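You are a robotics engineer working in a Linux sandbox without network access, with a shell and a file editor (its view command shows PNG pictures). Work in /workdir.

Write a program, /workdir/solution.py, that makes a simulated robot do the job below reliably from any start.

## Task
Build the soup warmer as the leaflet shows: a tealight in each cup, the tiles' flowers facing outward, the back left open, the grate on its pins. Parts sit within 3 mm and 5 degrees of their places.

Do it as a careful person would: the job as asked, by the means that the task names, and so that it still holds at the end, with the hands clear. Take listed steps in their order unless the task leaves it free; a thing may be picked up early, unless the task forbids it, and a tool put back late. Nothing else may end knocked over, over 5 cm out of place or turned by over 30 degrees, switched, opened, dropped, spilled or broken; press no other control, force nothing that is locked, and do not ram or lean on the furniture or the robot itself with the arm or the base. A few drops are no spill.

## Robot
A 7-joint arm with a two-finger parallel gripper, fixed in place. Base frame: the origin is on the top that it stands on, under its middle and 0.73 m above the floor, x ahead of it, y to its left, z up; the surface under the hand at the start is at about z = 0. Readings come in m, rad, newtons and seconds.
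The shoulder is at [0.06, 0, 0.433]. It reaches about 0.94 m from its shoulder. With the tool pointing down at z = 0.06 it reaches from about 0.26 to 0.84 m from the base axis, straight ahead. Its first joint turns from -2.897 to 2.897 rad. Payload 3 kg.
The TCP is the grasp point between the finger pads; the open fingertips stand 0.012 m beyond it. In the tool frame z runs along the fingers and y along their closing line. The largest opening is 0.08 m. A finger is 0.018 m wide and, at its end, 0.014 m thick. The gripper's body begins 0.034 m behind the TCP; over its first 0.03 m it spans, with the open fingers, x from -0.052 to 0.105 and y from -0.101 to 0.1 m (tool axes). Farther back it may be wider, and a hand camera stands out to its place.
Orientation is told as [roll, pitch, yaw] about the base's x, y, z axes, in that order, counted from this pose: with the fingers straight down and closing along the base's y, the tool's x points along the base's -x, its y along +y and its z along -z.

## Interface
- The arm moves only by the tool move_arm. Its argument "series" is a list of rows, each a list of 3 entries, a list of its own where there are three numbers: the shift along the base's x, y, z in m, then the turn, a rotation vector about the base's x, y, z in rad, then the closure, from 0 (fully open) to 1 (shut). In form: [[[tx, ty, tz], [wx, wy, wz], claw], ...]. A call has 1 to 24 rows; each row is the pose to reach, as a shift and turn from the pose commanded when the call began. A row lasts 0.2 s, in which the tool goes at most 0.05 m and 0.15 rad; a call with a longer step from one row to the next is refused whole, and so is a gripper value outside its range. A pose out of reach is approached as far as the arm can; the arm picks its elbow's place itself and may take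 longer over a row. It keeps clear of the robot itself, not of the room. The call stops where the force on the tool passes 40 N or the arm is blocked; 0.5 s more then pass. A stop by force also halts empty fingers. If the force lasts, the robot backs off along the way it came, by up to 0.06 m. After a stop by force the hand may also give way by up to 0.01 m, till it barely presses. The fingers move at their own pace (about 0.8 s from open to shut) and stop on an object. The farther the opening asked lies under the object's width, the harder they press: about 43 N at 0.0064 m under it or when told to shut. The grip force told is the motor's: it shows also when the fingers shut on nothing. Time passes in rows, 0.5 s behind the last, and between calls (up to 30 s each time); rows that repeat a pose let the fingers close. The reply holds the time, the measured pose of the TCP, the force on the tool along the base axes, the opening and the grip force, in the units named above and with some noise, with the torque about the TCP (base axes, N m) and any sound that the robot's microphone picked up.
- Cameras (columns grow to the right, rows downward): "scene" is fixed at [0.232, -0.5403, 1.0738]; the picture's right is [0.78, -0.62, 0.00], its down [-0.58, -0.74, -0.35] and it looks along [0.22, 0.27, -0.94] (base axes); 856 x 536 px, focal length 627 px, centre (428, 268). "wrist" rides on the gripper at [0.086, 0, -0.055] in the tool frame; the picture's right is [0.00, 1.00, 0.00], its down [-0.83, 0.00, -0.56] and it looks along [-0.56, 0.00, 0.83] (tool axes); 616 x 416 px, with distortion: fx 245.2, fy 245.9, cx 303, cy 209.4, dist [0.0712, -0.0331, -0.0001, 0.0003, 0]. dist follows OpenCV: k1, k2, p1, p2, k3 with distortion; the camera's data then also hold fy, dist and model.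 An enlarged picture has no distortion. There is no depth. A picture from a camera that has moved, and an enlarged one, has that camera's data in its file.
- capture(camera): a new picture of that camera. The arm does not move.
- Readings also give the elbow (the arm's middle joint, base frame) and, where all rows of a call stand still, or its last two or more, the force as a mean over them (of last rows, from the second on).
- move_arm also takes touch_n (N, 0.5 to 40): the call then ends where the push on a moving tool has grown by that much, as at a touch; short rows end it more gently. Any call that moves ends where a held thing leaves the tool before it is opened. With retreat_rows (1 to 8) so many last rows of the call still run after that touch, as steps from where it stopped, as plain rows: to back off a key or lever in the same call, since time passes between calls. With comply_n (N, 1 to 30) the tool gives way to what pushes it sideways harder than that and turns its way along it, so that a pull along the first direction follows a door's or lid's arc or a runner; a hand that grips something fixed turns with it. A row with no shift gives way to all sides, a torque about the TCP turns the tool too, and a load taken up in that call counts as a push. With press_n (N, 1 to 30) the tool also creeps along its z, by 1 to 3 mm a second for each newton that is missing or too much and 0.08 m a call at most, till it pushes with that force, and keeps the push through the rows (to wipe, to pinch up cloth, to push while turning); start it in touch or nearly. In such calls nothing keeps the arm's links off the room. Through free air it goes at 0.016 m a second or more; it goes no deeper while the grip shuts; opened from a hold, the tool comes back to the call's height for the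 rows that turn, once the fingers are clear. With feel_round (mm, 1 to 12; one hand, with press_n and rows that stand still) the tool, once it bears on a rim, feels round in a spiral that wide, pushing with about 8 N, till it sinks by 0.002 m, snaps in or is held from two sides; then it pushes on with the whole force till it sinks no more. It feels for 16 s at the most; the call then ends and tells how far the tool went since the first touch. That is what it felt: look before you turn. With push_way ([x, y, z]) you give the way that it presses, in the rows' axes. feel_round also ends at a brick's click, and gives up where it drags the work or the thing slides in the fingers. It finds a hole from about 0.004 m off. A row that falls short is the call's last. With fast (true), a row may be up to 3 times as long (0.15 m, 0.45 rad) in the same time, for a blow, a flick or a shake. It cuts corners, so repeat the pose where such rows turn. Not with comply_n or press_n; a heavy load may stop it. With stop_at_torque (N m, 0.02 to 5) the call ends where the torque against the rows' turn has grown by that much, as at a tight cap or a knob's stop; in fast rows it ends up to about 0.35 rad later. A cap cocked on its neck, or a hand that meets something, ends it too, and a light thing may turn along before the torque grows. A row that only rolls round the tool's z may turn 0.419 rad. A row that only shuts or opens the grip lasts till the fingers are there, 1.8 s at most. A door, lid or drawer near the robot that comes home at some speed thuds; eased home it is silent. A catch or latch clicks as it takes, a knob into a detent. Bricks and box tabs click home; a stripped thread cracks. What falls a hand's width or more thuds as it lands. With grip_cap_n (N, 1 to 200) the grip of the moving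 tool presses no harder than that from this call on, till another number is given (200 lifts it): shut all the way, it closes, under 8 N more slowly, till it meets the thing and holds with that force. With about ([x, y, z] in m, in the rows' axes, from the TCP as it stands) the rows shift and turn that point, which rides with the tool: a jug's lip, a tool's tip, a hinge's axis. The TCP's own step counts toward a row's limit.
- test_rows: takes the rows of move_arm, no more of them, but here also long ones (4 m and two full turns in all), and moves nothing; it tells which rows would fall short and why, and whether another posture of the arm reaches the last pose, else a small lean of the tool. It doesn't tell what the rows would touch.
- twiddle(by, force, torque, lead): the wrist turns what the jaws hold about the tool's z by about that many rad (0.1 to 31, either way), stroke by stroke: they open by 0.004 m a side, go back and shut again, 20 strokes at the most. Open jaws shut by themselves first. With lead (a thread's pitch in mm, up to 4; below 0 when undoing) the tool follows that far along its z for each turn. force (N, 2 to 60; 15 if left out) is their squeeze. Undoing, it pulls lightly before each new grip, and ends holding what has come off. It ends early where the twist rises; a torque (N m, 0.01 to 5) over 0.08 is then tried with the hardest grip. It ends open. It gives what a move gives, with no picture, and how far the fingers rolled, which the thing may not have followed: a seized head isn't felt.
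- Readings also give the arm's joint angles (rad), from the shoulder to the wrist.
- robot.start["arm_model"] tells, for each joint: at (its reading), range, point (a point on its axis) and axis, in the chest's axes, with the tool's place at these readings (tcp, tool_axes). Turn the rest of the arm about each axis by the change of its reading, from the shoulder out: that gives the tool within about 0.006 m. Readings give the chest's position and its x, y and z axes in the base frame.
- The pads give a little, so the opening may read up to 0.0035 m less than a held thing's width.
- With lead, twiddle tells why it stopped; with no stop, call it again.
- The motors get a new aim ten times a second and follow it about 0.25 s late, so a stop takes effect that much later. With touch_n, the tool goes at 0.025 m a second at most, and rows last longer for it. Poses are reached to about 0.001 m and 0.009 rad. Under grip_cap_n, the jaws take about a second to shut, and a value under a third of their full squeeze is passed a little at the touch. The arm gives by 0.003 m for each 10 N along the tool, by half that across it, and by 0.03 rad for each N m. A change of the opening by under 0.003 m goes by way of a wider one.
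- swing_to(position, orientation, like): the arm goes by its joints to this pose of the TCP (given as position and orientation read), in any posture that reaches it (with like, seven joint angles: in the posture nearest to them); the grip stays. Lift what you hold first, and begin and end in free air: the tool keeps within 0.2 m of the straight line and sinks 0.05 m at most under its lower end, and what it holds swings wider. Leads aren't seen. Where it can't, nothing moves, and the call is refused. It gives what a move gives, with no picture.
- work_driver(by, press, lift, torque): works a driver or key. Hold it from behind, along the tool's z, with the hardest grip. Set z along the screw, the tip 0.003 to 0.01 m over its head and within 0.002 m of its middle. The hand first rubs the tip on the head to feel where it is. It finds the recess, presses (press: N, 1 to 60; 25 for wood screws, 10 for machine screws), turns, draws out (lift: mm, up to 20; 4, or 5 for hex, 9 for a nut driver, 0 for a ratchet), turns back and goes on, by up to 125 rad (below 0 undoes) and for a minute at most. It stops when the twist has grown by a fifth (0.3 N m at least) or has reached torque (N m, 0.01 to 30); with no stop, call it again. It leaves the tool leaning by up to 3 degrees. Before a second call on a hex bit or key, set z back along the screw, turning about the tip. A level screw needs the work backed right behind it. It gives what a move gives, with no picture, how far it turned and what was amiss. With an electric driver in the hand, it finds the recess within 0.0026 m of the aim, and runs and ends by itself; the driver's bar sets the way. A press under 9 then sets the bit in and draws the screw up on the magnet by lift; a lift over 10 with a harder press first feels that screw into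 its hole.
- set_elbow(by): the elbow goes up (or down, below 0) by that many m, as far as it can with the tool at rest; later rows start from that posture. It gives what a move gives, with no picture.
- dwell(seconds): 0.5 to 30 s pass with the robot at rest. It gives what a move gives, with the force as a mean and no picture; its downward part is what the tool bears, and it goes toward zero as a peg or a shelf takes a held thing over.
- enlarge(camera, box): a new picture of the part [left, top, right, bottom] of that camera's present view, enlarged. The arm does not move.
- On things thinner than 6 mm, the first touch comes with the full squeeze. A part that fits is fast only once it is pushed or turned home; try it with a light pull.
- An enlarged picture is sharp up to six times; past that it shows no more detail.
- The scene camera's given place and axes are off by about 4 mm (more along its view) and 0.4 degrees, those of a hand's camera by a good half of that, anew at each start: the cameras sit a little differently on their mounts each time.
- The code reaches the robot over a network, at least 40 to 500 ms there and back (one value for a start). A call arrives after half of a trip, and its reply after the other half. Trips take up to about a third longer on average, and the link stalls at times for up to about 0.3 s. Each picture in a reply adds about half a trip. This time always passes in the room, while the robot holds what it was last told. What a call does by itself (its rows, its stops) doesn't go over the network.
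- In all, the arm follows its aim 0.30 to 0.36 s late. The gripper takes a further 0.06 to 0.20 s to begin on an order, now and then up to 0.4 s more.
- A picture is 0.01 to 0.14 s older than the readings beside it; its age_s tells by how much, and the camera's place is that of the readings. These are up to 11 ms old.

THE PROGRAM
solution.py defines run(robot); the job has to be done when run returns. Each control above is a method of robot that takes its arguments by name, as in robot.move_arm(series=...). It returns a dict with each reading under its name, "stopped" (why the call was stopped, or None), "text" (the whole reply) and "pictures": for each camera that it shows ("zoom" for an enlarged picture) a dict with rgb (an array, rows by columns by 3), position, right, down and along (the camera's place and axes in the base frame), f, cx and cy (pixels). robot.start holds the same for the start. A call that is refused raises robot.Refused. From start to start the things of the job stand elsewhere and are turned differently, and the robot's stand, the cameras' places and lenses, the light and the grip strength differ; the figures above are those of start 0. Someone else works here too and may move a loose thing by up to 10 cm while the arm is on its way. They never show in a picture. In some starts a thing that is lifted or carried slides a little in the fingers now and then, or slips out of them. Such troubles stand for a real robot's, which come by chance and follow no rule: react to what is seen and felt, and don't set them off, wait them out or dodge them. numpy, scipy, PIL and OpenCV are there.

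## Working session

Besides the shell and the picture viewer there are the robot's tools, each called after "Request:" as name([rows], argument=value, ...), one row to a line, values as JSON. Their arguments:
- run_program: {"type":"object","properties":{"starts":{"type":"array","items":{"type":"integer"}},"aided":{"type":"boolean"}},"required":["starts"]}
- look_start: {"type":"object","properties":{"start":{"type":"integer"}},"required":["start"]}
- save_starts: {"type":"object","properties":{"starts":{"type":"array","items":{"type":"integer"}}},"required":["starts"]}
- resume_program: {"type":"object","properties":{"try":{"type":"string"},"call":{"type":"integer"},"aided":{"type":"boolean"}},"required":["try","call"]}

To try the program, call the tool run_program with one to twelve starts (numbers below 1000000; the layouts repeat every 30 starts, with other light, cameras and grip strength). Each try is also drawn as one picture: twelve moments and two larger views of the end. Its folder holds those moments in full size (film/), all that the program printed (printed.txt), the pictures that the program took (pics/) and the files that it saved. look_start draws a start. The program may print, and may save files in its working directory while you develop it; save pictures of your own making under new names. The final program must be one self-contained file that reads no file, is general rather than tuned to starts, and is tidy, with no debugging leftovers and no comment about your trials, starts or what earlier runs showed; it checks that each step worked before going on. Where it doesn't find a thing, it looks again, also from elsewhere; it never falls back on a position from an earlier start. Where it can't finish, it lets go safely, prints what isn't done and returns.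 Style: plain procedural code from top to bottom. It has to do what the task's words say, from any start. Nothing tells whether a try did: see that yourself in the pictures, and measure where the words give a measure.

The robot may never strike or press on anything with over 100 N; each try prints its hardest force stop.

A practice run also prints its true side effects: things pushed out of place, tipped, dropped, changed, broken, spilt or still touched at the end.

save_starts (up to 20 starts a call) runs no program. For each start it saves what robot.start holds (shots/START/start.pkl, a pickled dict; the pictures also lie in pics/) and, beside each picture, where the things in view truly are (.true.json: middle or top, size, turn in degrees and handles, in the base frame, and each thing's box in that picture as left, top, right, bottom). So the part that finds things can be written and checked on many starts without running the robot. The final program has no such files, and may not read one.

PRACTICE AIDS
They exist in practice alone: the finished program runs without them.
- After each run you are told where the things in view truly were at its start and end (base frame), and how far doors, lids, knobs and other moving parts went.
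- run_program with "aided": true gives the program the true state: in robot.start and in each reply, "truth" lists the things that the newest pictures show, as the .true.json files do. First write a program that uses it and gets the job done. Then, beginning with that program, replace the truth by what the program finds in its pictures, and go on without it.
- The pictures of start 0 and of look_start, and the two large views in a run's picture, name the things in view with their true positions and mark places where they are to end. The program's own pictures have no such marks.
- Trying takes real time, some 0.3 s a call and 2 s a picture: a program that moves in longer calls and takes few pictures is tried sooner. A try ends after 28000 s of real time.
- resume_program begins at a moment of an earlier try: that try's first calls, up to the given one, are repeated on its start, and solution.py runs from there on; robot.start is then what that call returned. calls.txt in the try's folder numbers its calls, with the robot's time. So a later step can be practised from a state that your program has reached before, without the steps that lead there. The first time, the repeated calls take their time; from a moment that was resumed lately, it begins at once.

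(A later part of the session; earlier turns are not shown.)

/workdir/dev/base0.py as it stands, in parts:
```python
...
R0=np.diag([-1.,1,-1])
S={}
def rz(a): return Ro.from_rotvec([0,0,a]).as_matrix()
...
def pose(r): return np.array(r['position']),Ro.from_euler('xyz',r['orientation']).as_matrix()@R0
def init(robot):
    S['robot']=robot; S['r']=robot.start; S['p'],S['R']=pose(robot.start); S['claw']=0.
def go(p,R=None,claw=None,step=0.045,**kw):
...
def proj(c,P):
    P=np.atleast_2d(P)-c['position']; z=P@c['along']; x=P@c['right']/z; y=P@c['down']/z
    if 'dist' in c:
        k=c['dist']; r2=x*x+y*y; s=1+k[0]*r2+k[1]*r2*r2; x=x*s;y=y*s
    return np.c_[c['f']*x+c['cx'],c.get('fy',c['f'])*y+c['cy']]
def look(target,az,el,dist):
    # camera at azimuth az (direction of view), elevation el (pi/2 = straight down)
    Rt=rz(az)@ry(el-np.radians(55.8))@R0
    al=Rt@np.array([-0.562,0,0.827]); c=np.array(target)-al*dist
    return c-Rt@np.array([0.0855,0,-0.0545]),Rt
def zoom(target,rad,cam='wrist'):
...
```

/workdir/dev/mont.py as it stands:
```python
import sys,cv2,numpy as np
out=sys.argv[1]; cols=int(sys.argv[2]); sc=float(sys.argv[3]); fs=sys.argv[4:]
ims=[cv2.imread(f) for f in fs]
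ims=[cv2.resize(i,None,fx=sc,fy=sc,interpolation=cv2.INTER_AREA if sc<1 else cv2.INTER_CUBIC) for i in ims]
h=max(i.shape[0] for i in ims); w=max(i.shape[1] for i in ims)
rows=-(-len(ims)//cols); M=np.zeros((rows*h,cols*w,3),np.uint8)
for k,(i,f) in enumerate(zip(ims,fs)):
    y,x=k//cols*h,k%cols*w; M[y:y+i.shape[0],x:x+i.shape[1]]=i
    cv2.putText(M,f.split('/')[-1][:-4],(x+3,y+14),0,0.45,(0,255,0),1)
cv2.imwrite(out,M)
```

View /workdir/v/a.png

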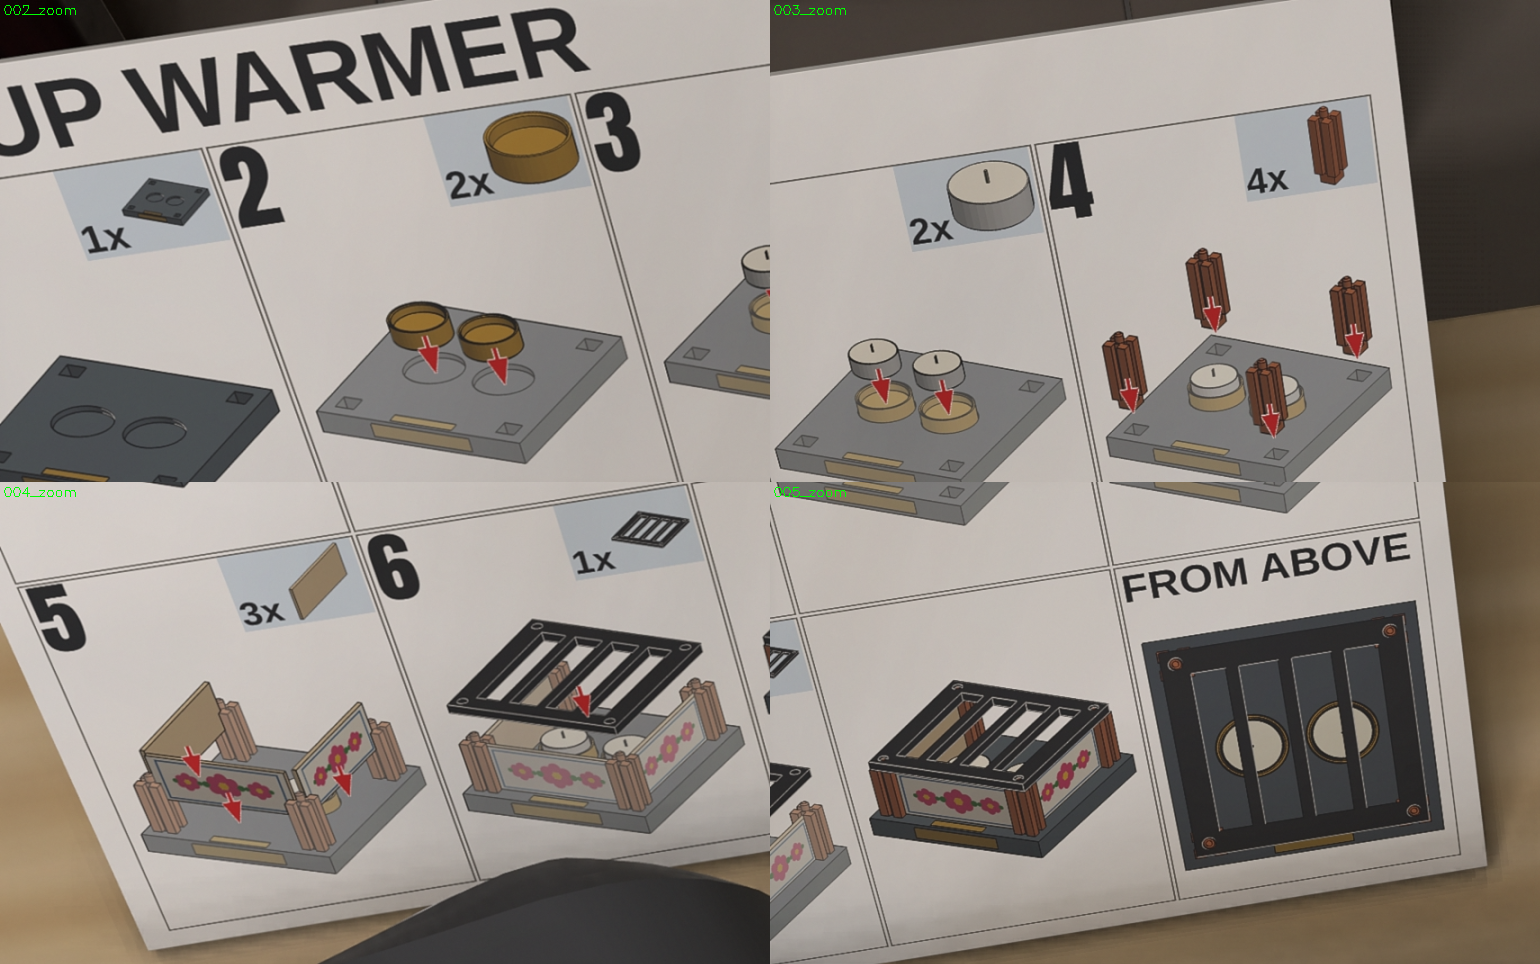

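View /workdir/v/b.png

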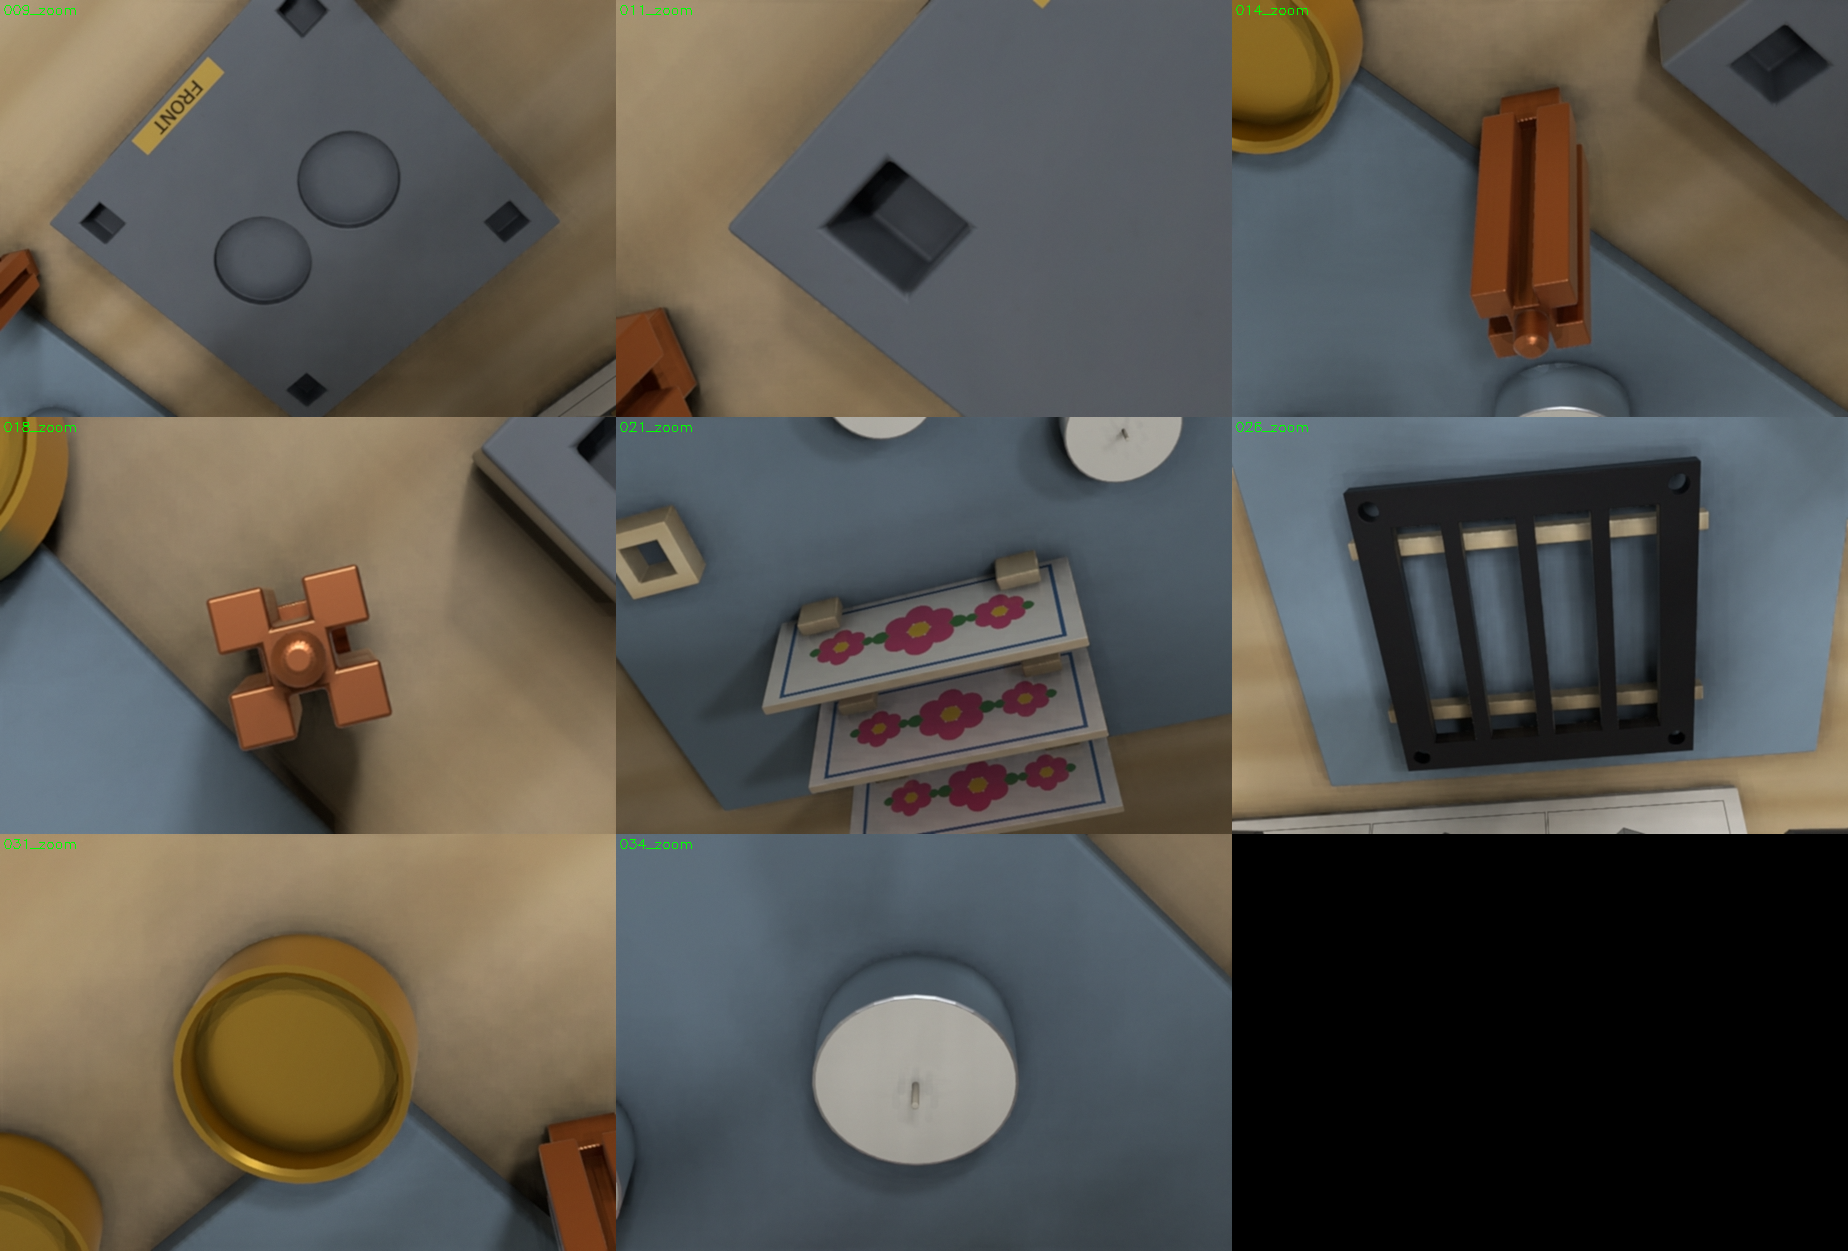

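```bash
cd /workdir; sed -i "/print('zoom',b/d" dev/base0.py; cat > dev/e2.py <<'EOF'
def run(robot):
    init(robot)
    T=robot.start['truth']
    g=lambda n:[t for t in T if n in t['name']]
    D={}
    def Z(name,t,rad,cam='wrist'):
        D.setdefault(name,[]).append((zoom(t,rad,cam),pose(S['r'])))
    c=robot.start['pictures']['scene']
    p=np.array([0.4,0.0,0.35])
    v=p-c['position']; v/=np.linalg.norm(v)
    y=v; x=np.cross(y,[0,0,-1]); x/=np.linalg.norm(x); z=np.cross(x,y)
    Rt=np.c_[-x,-y,z]
    if Rt[0,0]>0: Rt=np.c_[x,y,z]
    go(p,Rt); Z('hand',p-Rt[:,2]*0.08,0.13,'scene')
    go(p,R0)
    b=np.array(g('base')[0]['centre']); b[2]=0.022
    for az,el,d in [(0,1.5,0.27),(0,0.95,0.27),(-1.5,1.0,0.27),(0.8,1.3,0.3),(1.6,1.0,0.27),(3.0,1.2,0.3)]:
        go(*look(b,az,el,d)); Z('base',b,0.115)
        if az==0: Z('socket',b+rz(-np.pi/4)@[0.063,-0.063,0],0.03); Z('recess',b+rz(-np.pi/4)@[0.025,0,0],0.03)
    go([0.45,-0.1,0.3],rz(1.5)@R0);go([0.45,-0.1,0.3],R0)
    p=np.array([t for t in g('post') if t['tilt']][0]['centre'])
    go(*look(p,0.0,1.55,0.22)); Z('lying',p,0.04)
    go(*look(p,0.0,1.0,0.22)); Z('lying',p,0.04)
    go(*look(p,-1.3,0.9,0.22)); Z('lying',p,0.04)
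    p=np.array(g('grate')[0]['centre'])
    go([0.4,0,0.3])
    go(*look(p,0.8,1.55,0.27)); Z('grate',p,0.1)
    go(*look(p,0.8,1.0,0.27)); Z('grate',p,0.1)
    go([0.5,-0.2,0.3],R0)
    p=np.array(g('cup')[0]['centre'])
    for el in (1.55,0.8): go(*look(p,0,el,0.2)); Z('cup',p,0.033)
    p=np.array(g('tealight')[0]['centre'])
    for el in (1.55,0.8): go(*look(p,0,el,0.22)); Z('tea',p,0.035)
    p=np.array(g('tile')[0]['centre'])
    go(*look(p,-0.5,1.4,0.22)); Z('tile',p,0.07)
    go(*look(p,0.8,0.8,0.22)); Z('tile',p,0.055)
    pickle.dump((D,T),open('D.pkl','wb'))
EOF
cat dev/base0.py dev/e2.py > solution.py
```

```text
(no output)
```

Request:
run_program(starts=[18], aided=true)

```text
start 18: the program ran to its end; ended at 85 s after 67 calls; force stops 0; side effects: none; picture: runs/005_start18/film.png
truly, at the start (base frame, m): warmer base middle [0.481, -0.056, 0.011], turned -45.0 degrees; candle cup middle [0.428, -0.222, 0.009], turned -75.0 degrees; tealight middle [0.612, -0.194, 0.016], turned -45.0 degrees; candle cup middle [0.573, -0.381, 0.009], turned 11.0 degrees; tealight middle [0.637, -0.331, 0.016], turned -13.0 degrees; grooved post middle [0.627, -0.453, 0.037], turned 110.0 degrees; grooved post middle [0.741, -0.442, 0.037], turned 79.0 degrees; grooved post middle [0.344, -0.024, 0.01], turned -90.0 degrees; grooved post middle [0.315, -0.099, 0.037], turned -119.0 degrees; flowered tile middle [0.711, -0.215, 0.033], turned -45.0 degrees; flowered tile middle [0.744, -0.182, 0.033], turned -45.0 degrees; flowered tile middle [0.776, -0.15, 0.033], turned -45.0 degrees; pot grate middle [0.314, 0.193, 0.021], turned -42.0 degrees; parts board middle [0.686, -0.24, 0.011], turned -45.0 degrees
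truly, at the end (base frame, m): warmer base middle [0.481, -0.056, 0.011], turned -45.0 degrees; candle cup middle [0.428, -0.222, 0.009], turned -75.0 degrees; tealight middle [0.612, -0.194, 0.016], turned -45.0 degrees; tealight middle [0.637, -0.331, 0.016], turned -13.0 degrees; grooved post middle [0.741, -0.442, 0.037], turned 79.0 degrees; grooved post middle [0.344, -0.024, 0.01], turned -90.0 degrees; grooved post middle [0.315, -0.099, 0.037], turned -119.0 degrees; flowered tile middle [0.711, -0.215, 0.033], turned -45.0 degrees; flowered tile middle [0.744, -0.182, 0.033], turned -45.0 degrees; flowered tile middle [0.776, -0.15, 0.033], turned -45.0 degrees; pot grate middle [0.314, 0.193, 0.021], turned -42.0 degrees; parts board middle [0.686, -0.24, 0.011], turned -45.0 degrees
```

```bash
cd /workdir; ls runs/005_start18; python3 -c "
import pickle,cv2,numpy as np
D,T=pickle.load(open('runs/005_start18/D.pkl','rb'))
for k,v in D.items():
    for i,(z,p) in enumerate(v): cv2.imwrite(f'v/m_{k}{i}.png',z['rgb'][...,::-1])
print({k:len(v) for k,v in D.items()}, z['position'],z['right'],z['f'],z['cx'])
"; python3 dev/mont.py v/a.png 3 1 v/m_lying*.png v/m_socket0.png v/m_recess1.png v/m_grate0.png v/m_cup1.png v/m_tea1.png v/m_tile0.png
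```

```text
D.pkl
calls.txt
film
film.png
pics
printed.txt
solution.py
{'hand': 1, 'base': 6, 'socket': 2, 'recess': 2, 'lying': 3, 'grate': 2, 'cup': 2, 'tea': 2, 'tile': 2} [ 0.5865 -0.3266  0.1823] [-0.7474  0.664  -0.0194] 851.2 368.9
```

View /workdir/v/a.png

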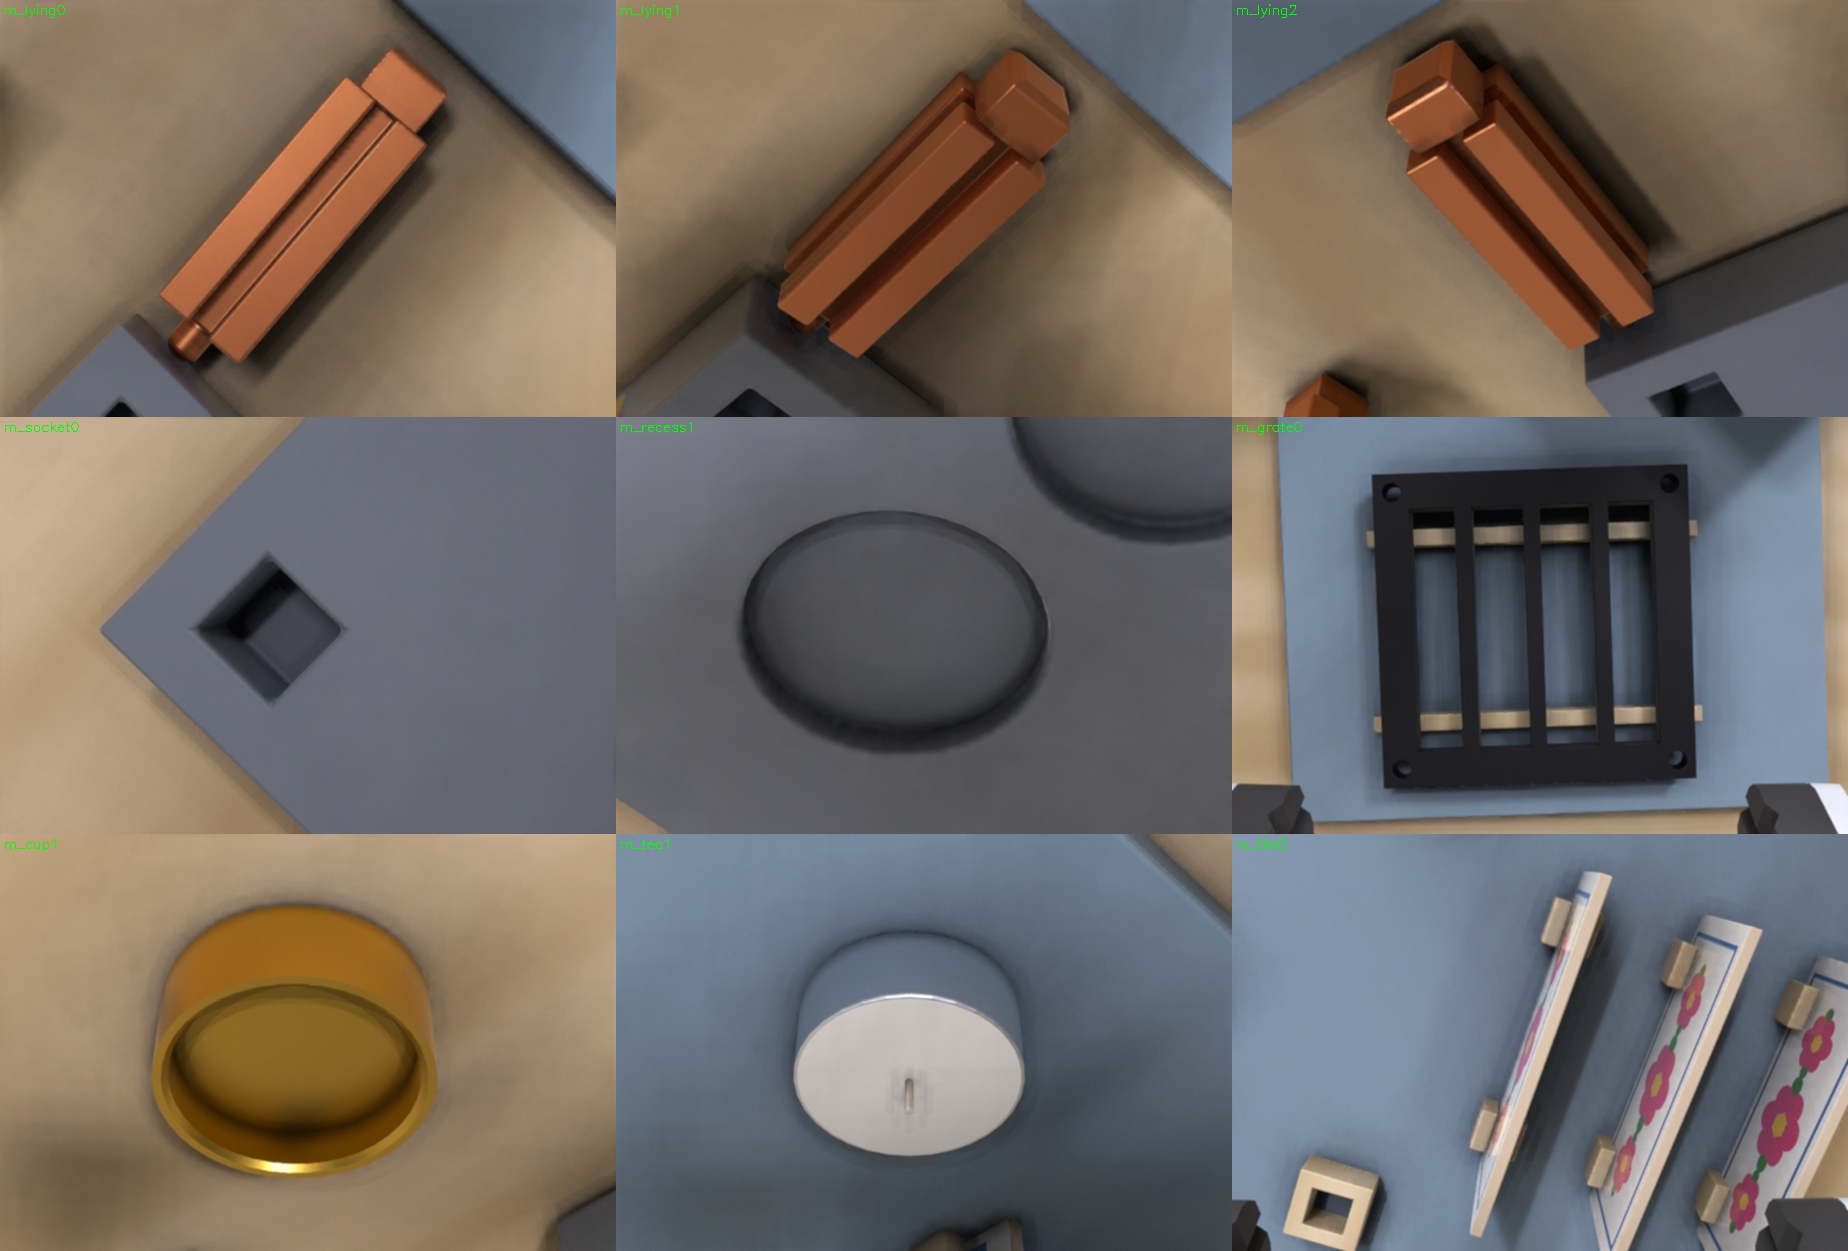

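View /workdir/v/m_hand0.png

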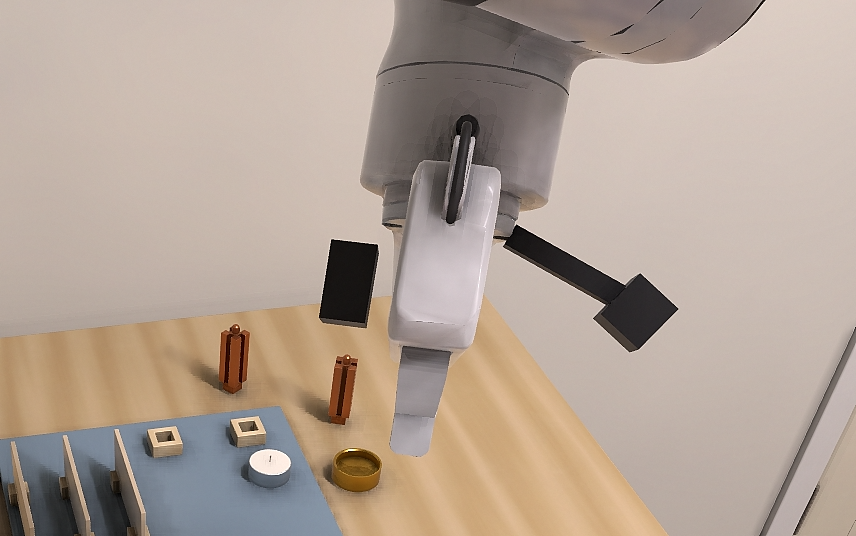

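```bash
cd /workdir; cat > dev/meas.py <<'EOF'
exec(open('dev/base0.py').read())
from scipy.optimize import least_squares
from scipy.ndimage import map_coordinates
D,T=pickle.load(open('runs/005_start18/D.pkl','rb'))
def ray(c,u,v):
    return c['along']+c['right']*(u-c['cx'])/c['f']+c['down']*(v-c['cy'])/c['f']
if __name__=='__main__':
    c,(p,R)=D['hand'][0]
    for n,(u,v),y in [('box low out',(319,320),0),('box low in',(366,327),0),('box top out',(331,240),0),('cam low',(633,351),0),('cam out',(677,308),0),('cam in',(595,317),0),('cam top',(641,274),0),('stalk',(505,245),0),('tip',(391,450),.047),('tip',(426,457),.047),('fin base',(401,348),.06),('fin base',(451,350),.06),('hand',(388,335),.1),('hand',(473,340),.1),('l7',(362,185),0),('l7',(550,200),0),('l7top',(378,72),0)]:
        d=R.T@ray(c,u,v); o=R.T@(c['position']-p); s=np.sign(o[1]); t=(s*y-o[1])/d[1]; print(n,(o+t*d)*1000)
def fixcam(c,k):
    A=np.c_[c['right'],c['down'],c['along']]
    B=A@Ro.from_rotvec(k[3:6]).as_matrix()
    return dict(c,position=c['position']+A@k[:3],right=B[:,0],down=B[:,1],along=B[:,2])
def seg(a,b,n=12,m=0.12):
    a=np.array(a,float);b=np.array(b,float); t=np.linspace(m,1-m,n)[:,None]; return np.c_[a+(b-a)*t,np.tile((b-a)/np.linalg.norm(b-a),(n,1))]
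def sq(c,hx,hy,z,n=12):
    P=[(c[0]+sx*hx,c[1]+sy*hy,z) for sx,sy in [(1,1),(-1,1),(-1,-1),(1,-1)]]
    return np.vstack([seg(P[i],P[(i+1)%4],n) for i in range(4)])
def circ(c,r,z,n=36):
    a=np.arange(n)*2*np.pi/n; return np.c_[c[0]+r*np.cos(a),c[1]+r*np.sin(a),a*0+z,-np.sin(a),np.cos(a),a*0]
def place(E,x,y,yaw,z=0):
    R=rz(yaw); return np.c_[E[:,:3]@R.T+[x,y,z],E[:,3:]@R.T]
def search(c,E,rng):
    if 'L' not in c: c['L']=cv2.GaussianBlur(np.sqrt(c['rgb'].astype(np.float32)),(0,0),0.8)
    u=proj(c,E[:,:3]); t=proj(c,E[:,:3]+1e-4*E[:,3:])-u; t/=np.linalg.norm(t,axis=1)[:,None]; n=np.c_[-t[:,1],t[:,0]]
    s=np.arange(-rng-1,rng+1.01,0.5)
    G=0
    for o in (-2,-1,0,1,2):
        q=u[:,None]+s[None,:,None]*n[:,None]+o*t[:,None]
        G=G+cv2.remap(c['L'],q[...,0].astype(np.float32),q[...,1].astype(np.float32),cv2.INTER_LINEAR,borderMode=cv2.BORDER_REPLICATE)/5
    g=np.linalg.norm(G[:,2:]-G[:,:-2],axis=2); i=np.argmax(g[:,1:-1],1)+1; k=np.arange(len(i))
    a,b,d=g[k,i-1],g[k,i],g[k,i+1]; off=s[i+1]+0.5*np.clip(0.5*(a-d)/(a-2*b+d-1e-9),-.5,.5)
    H,W=c['rgb'].shape[:2]
    ok=(b>0.15)&(b>=a)&(b>=d)&(u[:,0]>5)&(u[:,0]<W-5)&(u[:,1]>5)&(u[:,1]<H-5)
    return u+off[:,None]*n,n,ok
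def fit(f,x,rngs,prior=None):
    x=np.array(x,float)
    for rng in rngs:
        ob=[search(c,E,rng) for c,E in f(x)]
        def res(x):
            r=np.concatenate([((proj(c,E[:,:3])-q)*n).sum(1)[ok] for (c,E),(q,n,ok) in zip(f(x),ob)])
            return r if prior is None else np.r_[r,prior(x)]
        s=least_squares(res,x,loss='cauchy',f_scale=max(0.4,rng/6),x_scale=1e-3); x=s.x
    print('n',len(s.fun),'med',np.median(abs(s.fun)))
    return x
def draw(pairs,out,cols=3,sc=1):
    ims=[]
    for c,E in pairs:
        im=cv2.resize(c['rgb'][...,::-1].copy(),None,fx=sc,fy=sc,interpolation=cv2.INTER_CUBIC)
        for u in (proj(c,E[:,:3])+.5)*sc-.5: cv2.circle(im,(int(u[0]*16),int(u[1]*16)),12,(0,255,0),-1,cv2.LINE_AA,4)
        ims.append(cv2.resize(im,(616*sc,417*sc)))
    while len(ims)%cols: ims.append(ims[0]*0)
    cv2.imwrite(out,np.vstack([np.hstack(ims[i:i+cols]) for i in range(0,len(ims),cols)]))
if __name__=='__main__':
    for c,_ in D['base']+D['socket']: c['L']=cv2.GaussianBlur(np.sqrt(c['rgb'].astype(np.float32)),(0,0),0.8)
    def f(x):
        E=np.vstack([sq((0,0),x[10],x[10],x[3],25)]+[sq((a*x[11],b*x[11]),x[12],x[12],x[3],5) for a in(1,-1) for b in (1,-1)])
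        E=place(E,x[0],x[1],x[2])
        return [(fixcam(c,x[4:10]),E) for c,_ in D['base']]
    x=fit(f,[.481,-.056,-np.pi/4,.022,0,0,0,0,0,0,.0825,.064,.0075],[12,6,3,2,2],lambda x:np.r_[x[4:7]/.002,x[7:10]/.004])
    print(x*1000,np.degrees(x[2])); np.save('dev/k18.npy',x)
    for c,E in f(x):
        q,n,ok=search(c,E,2); r=((proj(c,E[:,:3])-q)*n).sum(1); print([round(np.median(r[i*25:i*25+25]),2) for i in range(4)],c['f'])
    draw(f(x),'v/a.png')
EOF
python3 dev/meas.py
```

```text
box low out [-50.6988   0.     -50.3107]
box low in [-27.2637   0.     -49.7022]
box top out [-50.8401   0.     -88.4904]
cam low [ 99.2552   0.     -53.5675]
cam out [114.852    0.     -75.2851]
cam in [ 79.036    0.     -66.9642]
cam top [ 95.7763   0.     -88.6397]
stalk [ 31.7181   0.     -94.944 ]
tip [-4.8676 47.      6.8862]
tip [11.4098 47.      7.8709]
fin base [ -7.9046  60.     -38.2411]
fin base [ 13.8647  60.     -40.0238]
hand [-13.5191 100.     -40.4013]
hand [ 20.9846 100.     -42.5278]
l7 [ -40.0524    0.     -115.2466]
l7 [  48.4684    0.     -117.1872]
l7top [ -40.8778    0.     -166.4201]
n 1014 med 0.19173301468378876
[ 481.4246  -56.1544 -781.4162   21.123     1.9232   -0.5138   -1.546    -2.9857    4.5641   -3.6747   82.5752   65.1644    7.4046] -44.77185084344088
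[np.float64(0.11), np.float64(-0.08), np.float64(-0.03), np.float64(-0.18)] 496.6
[np.float64(0.27), np.float64(-1.75), np.float64(-1.83), np.float64(0.32)] 498.7
[np.float64(-2.25), np.float64(0.02), np.float64(0.33), np.float64(0.09)] 496.4
[np.float64(0.04), np.float64(0.09), np.float64(0.11), np.float64(-0.1)] 550.9
[np.float64(-0.11), np.float64(0.09), np.float64(-1.12), np.float64(-1.75)] 498.9
[np.float64(-0.09), np.float64(0.19), np.float64(-0.18), np.float64(-1.55)] 550.9
```

```bash
cd /workdir; python3 -c "
import cv2,numpy as np
def cr(f,x,y,w,h,s,g=1.0):
    i=cv2.imread(f)[y:y+h,x:x+w].astype(np.float32)*g
    return cv2.resize(np.clip(i,0,255).astype(np.uint8),None,fx=s,fy=s,interpolation=cv2.INTER_CUBIC)
A=[cr('v/m_socket0.png',80,115,300,200,2,1.6),cr('v/m_socket1.png',80,115,300,200,2,1.6),cr('v/m_base1.png',0,0,600,400,1,1.3)]
B=[cr('v/m_lying1.png',0,217,300,200,2,1.6),cr('v/m_lying0.png',120,200,300,200,2,1.3),cr('v/m_grate1.png',100,40,200,133,3,2.5)]
B[2]=cv2.resize(B[2],(600,400))
cv2.imwrite('v/a.png',np.vstack([np.hstack(A),np.hstack(B)]))
"
```

```text
(no output)
```

View /workdir/v/a.png

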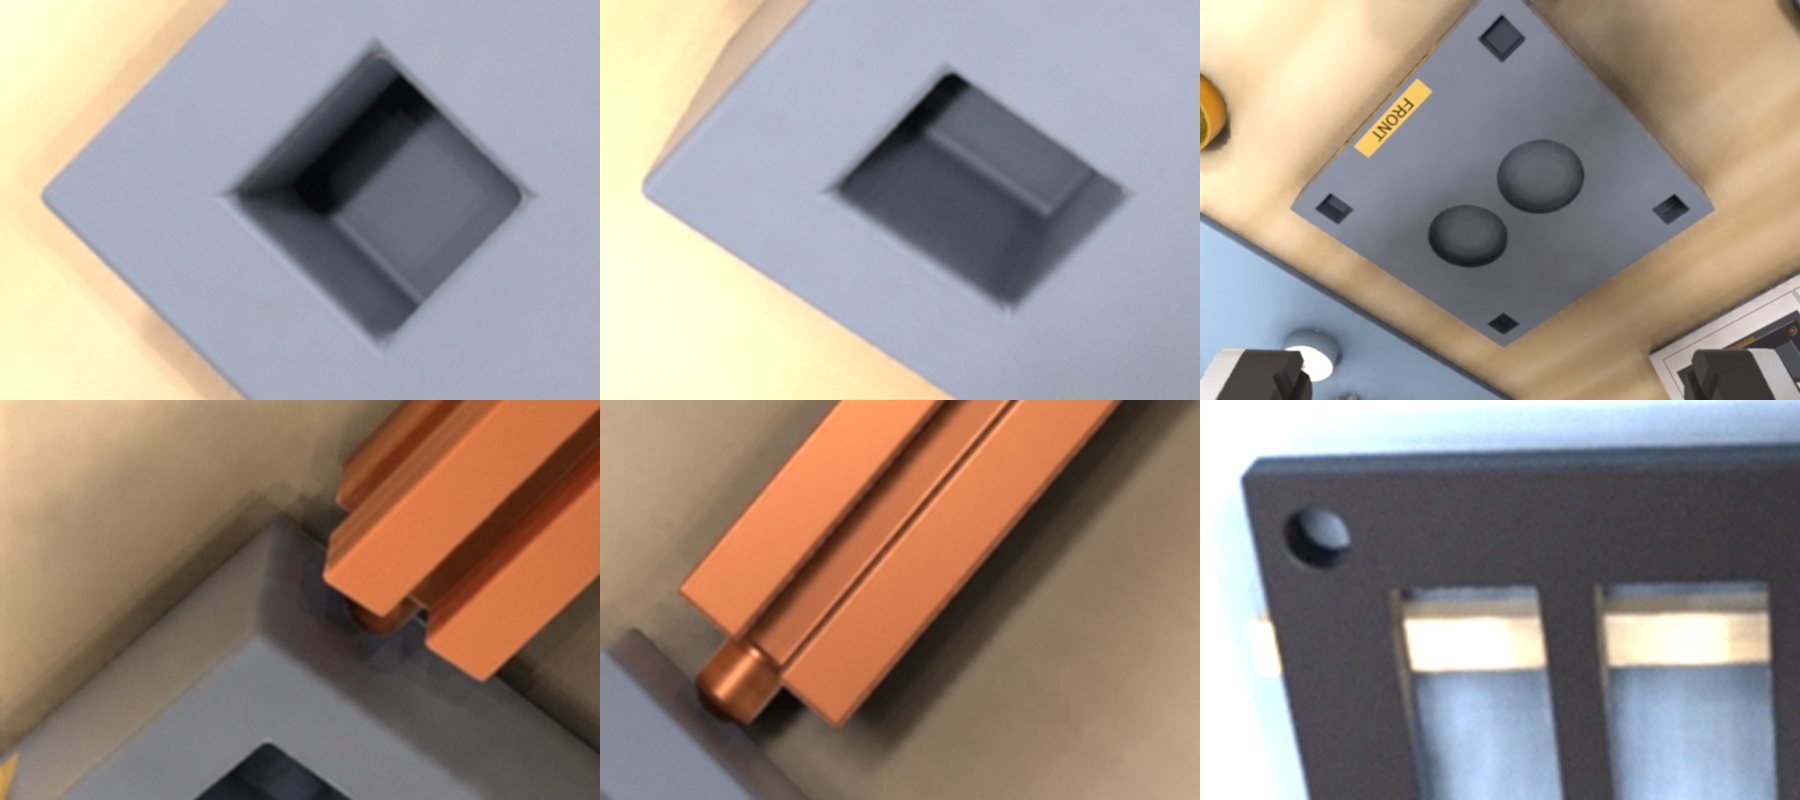

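```bash
cd /workdir; cat > dev/meas2.py <<'EOF'
__name__='x'
exec(open('dev/meas.py').read())
for k in D:
    for c,_ in D[k]: c['L']=cv2.GaussianBlur(np.sqrt(c['rgb'].astype(np.float32)),(0,0),0.8)
x=np.load('dev/k18.npy')
def base_edges(x,c,masks,i):
    r=0.0007
    E=place(sq((0,0),x[10]-r,x[10]-r,x[3]-r,25),x[0],x[1],x[2]); out=np.c_[E[:,4],-E[:,3],E[:,3]*0]
    v=E[:,:3]-c['position']; n=np.cross(E[:,3:],v); n/=np.linalg.norm(n,axis=1)[:,None]; n*=np.sign((n*out).sum(1)+n[:,2])[:,None]
    if i not in masks: masks[i]=(v*out).sum(1)>0.005
    E[:,:3]+=r*n
    S=np.vstack([sq((a*x[11],b*x[11]),x[12],x[12],x[3]-.0004,5) for a in(1,-1) for b in (1,-1)])
    L=sq((x[13],x[14]),x[15],x[16],x[3]+x[17],8)
    return np.vstack([E[masks[i]],place(np.vstack([S,L]),x[0],x[1],x[2])])
masks={}
def f(x):
    return [(fixcam(c,x[4:10]),base_edges(x,fixcam(c,x[4:10]),masks,i)) for i,(c,_) in enumerate(D['base'])]
x=np.r_[x,0,-0.0735,0.025,0.005,0]
x=fit(f,x,[6,4,3,2,2],lambda x:np.r_[x[4:7]/.004,x[7:10]/.01,(x[10]-.0825)/.00002])
print(x*1000,np.degrees(x[2])); np.save('dev/k18b.npy',x)
K=x[4:10]; B=x
for i,(c,E) in enumerate(f(x)):
    q,n,ok=search(c,E,2); r=((proj(c,E[:,:3])-q)*n).sum(1); print(np.round(np.percentile(r[ok],[10,50,90]),2),end='')
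V={k:[fixcam(c,K) for c,_ in D[k]] for k in D}
def rect(c,x,y,yaw,z,hw,hh,s,gain=1.0,vert=False):
    u,v=np.meshgrid(np.arange(-hw*s,hw*s+1)/s,-np.arange(-hh*s,hh*s+1)/s)
    P=(np.stack([u,0*u,v] if vert else [u,v,0*u],-1).reshape(-1,3)/1000)@rz(yaw).T+[x,y,z]
    q=proj(c,P).reshape(*u.shape,2).astype(np.float32)
    im=np.clip(cv2.remap(c['rgb'][...,::-1],q[...,0],q[...,1],cv2.INTER_CUBIC)*float(gain),0,255).astype(np.uint8)
    st=5 if hw<60 else 10
    for t in range(-(hw//st)*st,hw+1,st): im[:8,int((t+hw)*s)]=(0,255,0); im[::6,int((t+hw)*s)]=(0,255,0); cv2.putText(im,str(t),(int((t+hw)*s)-8,20),0,.35,(0,255,255))
    for t in range(-(hh//st)*st,hh+1,st): im[int((hh-t)*s),::6]=(0,255,0); cv2.putText(im,str(t),(2,int((hh-t)*s)+4),0,.35,(0,255,255))
    return im
print()
# recess
def f(x): return [(c,place(circ((s*x[0],x[3]),x[1],x[2]),*B[:3])) for c in V['base'] for s in (1,-1)]
print('recess',fit(f,[.026,.0235,.0215,0],[5,3,2])*1000)
# cup
cu=[t for t in T if 'cup' in t['name']][0]['centre']
def f(x): return [(V['cup'][0],circ(x[:2],x[2],x[3])),(V['cup'][1],circ(x[:2],x[2],x[3])[np.r_[0:8,29:36]]),(V['cup'][1],circ(x[:2],x[2],x[4])[12:25])]
xc=fit(f,[cu[0],cu[1],.0225,.018,0],[8,4,2]); print('cup',xc*1000)
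te=[t for t in T if 'tea' in t['name']][0]['centre']
def f(x): return [(c,circ(x[:2],x[2],x[3])) for c in V['tea']]
xt=fit(f,[te[0],te[1],.019,.024],[8,4,2]); print('tea',xt*1000)
# grate
def f(x): 
    E=[sq((0,0),x[4],x[4],x[3],20)]+[circ((a*x[5],b*x[5]),x[6],x[3],10) for a in (1,-1) for b in (1,-1)]
    return [(V['grate'][0],place(np.vstack(E),*x[:3]))]
xg=fit(f,[.314,.193,np.radians(-42),.025,.074,.065,.0045],[6,3,2],lambda x:[(x[3]-.025)/1e-5]); print('grate',xg*1000)
# lying post
def f(x):
    E=np.vstack([seg((-x[4],s*x[5],x[3]),(x[4],s*x[5],x[3]),20) for s in (1,-1)]+[seg((a*x[4],s*.003,x[3]),(a*x[4],s*.01,x[3]),5,.2) for s in (1,-1) for a in (1,-1)])
    return [(V['lying'][0],place(E,*x[:3]))]
xp=fit(f,[.3457,-.0255,np.radians(-42),.0198,.026,.01],[25,12,6,3,2],lambda x:[(x[3]-.0198)/1e-5]); print('post',xp*1000)
A=[rect(V['lying'][0],*xp[:3],z,45,14,10,1.3) for z in (.0198,.0168,.010)]
A=np.vstack(A)
G=rect(V['grate'][0],*xg[:3],.025,80,80,5,2.)
G=cv2.copyMakeBorder(G,0,A.shape[0]-G.shape[0],0,0,0)
cv2.imwrite('v/a.png',np.hstack([A,G]))
pickle.dump((K,B,xc,xt,xg,xp),open('dev/m18.pkl','wb'))
EOF
python3 dev/meas2.py
```

```text
n 1071 med 0.15704353796269527
[ 481.4198  -56.135  -780.5059   21.5545    1.957    -0.4564   -1.221    -2.788     4.5026   -4.5866   82.5002   65.0782    7.396     0.0716  -75.5851   25.1841    4.6426    0.204 ] -44.719694277032076
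[-0.35 -0.06  0.19][-0.25  0.14  0.38][-0.21  0.06  0.38][-0.39 -0.04  0.32][-0.28 -0.    0.4 ][-0.34 -0.03  0.37]
n 432 med 0.14570308225505424
recess [28.0439 22.7757 20.8881 -0.0307]
n 64 med 0.1973548003120784
cup [ 427.9453 -222.0209   21.9794   18.0284    1.8978]
n 64 med 0.14823421444991824
tea [ 612.3616 -193.9358   19.0148   23.6454]
n 112 med 0.16010486738494473
grate [ 314.2838  193.6425 -736.7032   25.       73.6484   64.9293    4.279 ]
n 56 med 0.029121350002406086
post [ 345.6749  -24.3015 -703.0631   19.8      26.7901    9.897 ]
```

View /workdir/v/a.png

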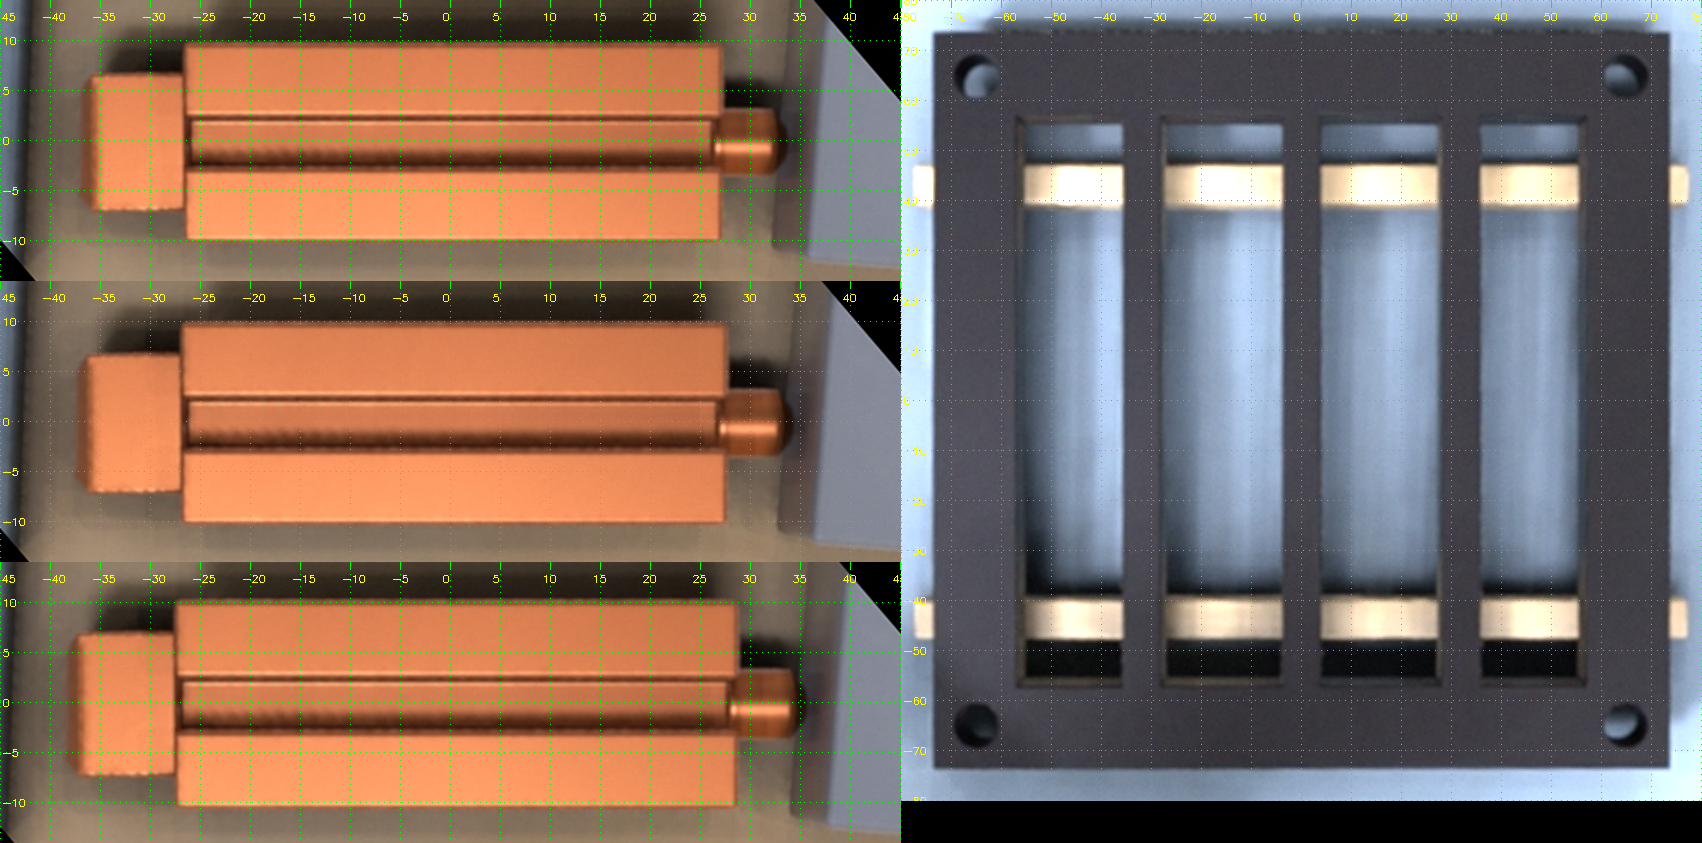

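```bash
cd /workdir; cat > dev/meas3.py <<'EOF'
__name__='x'
exec(open('dev/meas.py').read())
src=open('dev/meas2.py').read(); exec(src[src.index('def rect('):src.index('print()')])
K,B,xc,xt,xg,xp=pickle.load(open('dev/m18.pkl','rb'))
V={k:[fixcam(c,K) for c,_ in D[k]] for k in D}
A=[rect(V['cup'][0],xc[0],xc[1],0,.018,26,26,8,1.2),rect(V['cup'][1],xc[0],xc[1],0,.018,26,26,8,1.2),rect(V['cup'][1],xc[0],xc[1],0,.003,26,26,8,1.2)]
n=rz(-np.pi/4)@[0,-.002,0]
t=rect(V['tile'][1],.7113+n[0],-.2150+n[1],-np.pi/4,.033,65,30,7,1.3,True)
A=np.hstack(A); t=cv2.copyMakeBorder(t,0,0,0,A.shape[1]-t.shape[1],0)
cv2.imwrite('v/a.png',np.vstack([A,t]))
def bp(s,u,v,z):
    c=pickle.load(open(f'shots/{s}/start.pkl','rb'))['pictures']['scene']; d=ray(c,u,v); return np.round((c['position']+d*(z-c['position'][2])/d[2])*1000)
print('plinth',bp(24,197,249,.1),bp(24,143,496,.1),bp(0,235,319,.1),bp(0,40,455,.1),bp(4,275,1405-1072,.1),bp(4,110,1510-1072,.1),bp(22,213,1321-1072,.1),bp(22,210,1546-1072,.1), bp(10,488,1308-1072,.1),bp(10,498,1466-1072,.1),bp(10,772,1478-1072,.1))
def rel(s,P,b,a): return np.round(rz(-np.radians(a))@(P-np.r_[b,0]))
print('leaflet',[rel(1,bp(1,u,v,z),[552,-127],-45) for u,v,z in [(191,25,.266),(402,41,.266),(228,156,0),(402,166,0),(410,100,0)]])
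print('leaflet',[rel(18,bp(18,u,v,z),[481,-56],-45) for u,v,z in [(286,213,.266),(273,468,.266),(420,506,0),(292,530,0)]])
print('table',[rel(1,bp(1,u,v,z),[552,-127],-45) for u,v,z in [(164,74,0),(636,106,0),(643,437,0)]])
print('mat',[rel(6,bp(6,u,v,z),[552,-127],-45) for u,v,z in [(487,174,.008),(625,153,.008),(665,292,.008),(626,229,.02),(638,271,.02),(233,348,.02),(286,339,.02)]])
EOF
python3 dev/meas3.py
```

```text
plinth [152. 210. 100.] [ 153. -133.  100.] [ 158. -133.  100.] [-183. -132.  100.] [ 147. -138.  100.] [-191. -131.  100.] [146. 213. 100.] [ 147. -128.  100.] [ 139. -112.  100.] [145. 225. 100.] [-196.  222.  100.]
leaflet [array([-394.,  336.,  266.]), array([ 26., 327., 266.]), array([-404.,  182.,    0.]), array([ 24., 185.,   0.]), array([ 30., 365.,   0.])]
leaflet [array([ 32., 332., 266.]), array([-395.,  333.,  266.]), array([-392.,  182.,    0.]), array([-385.,  375.,    0.])]
table [array([-603.,  395.,    0.]), array([598., 387.,   0.]), array([ 591., -406.,    0.])]
mat [array([129., 156.,   8.]), array([398., 153.,   8.]), array([ 397., -124.,    8.]), array([354.,   1.,  20.]), array([354., -80.,  20.]), array([-368.,  -93.,   20.]), array([-276.,  -93.,   20.])]
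```

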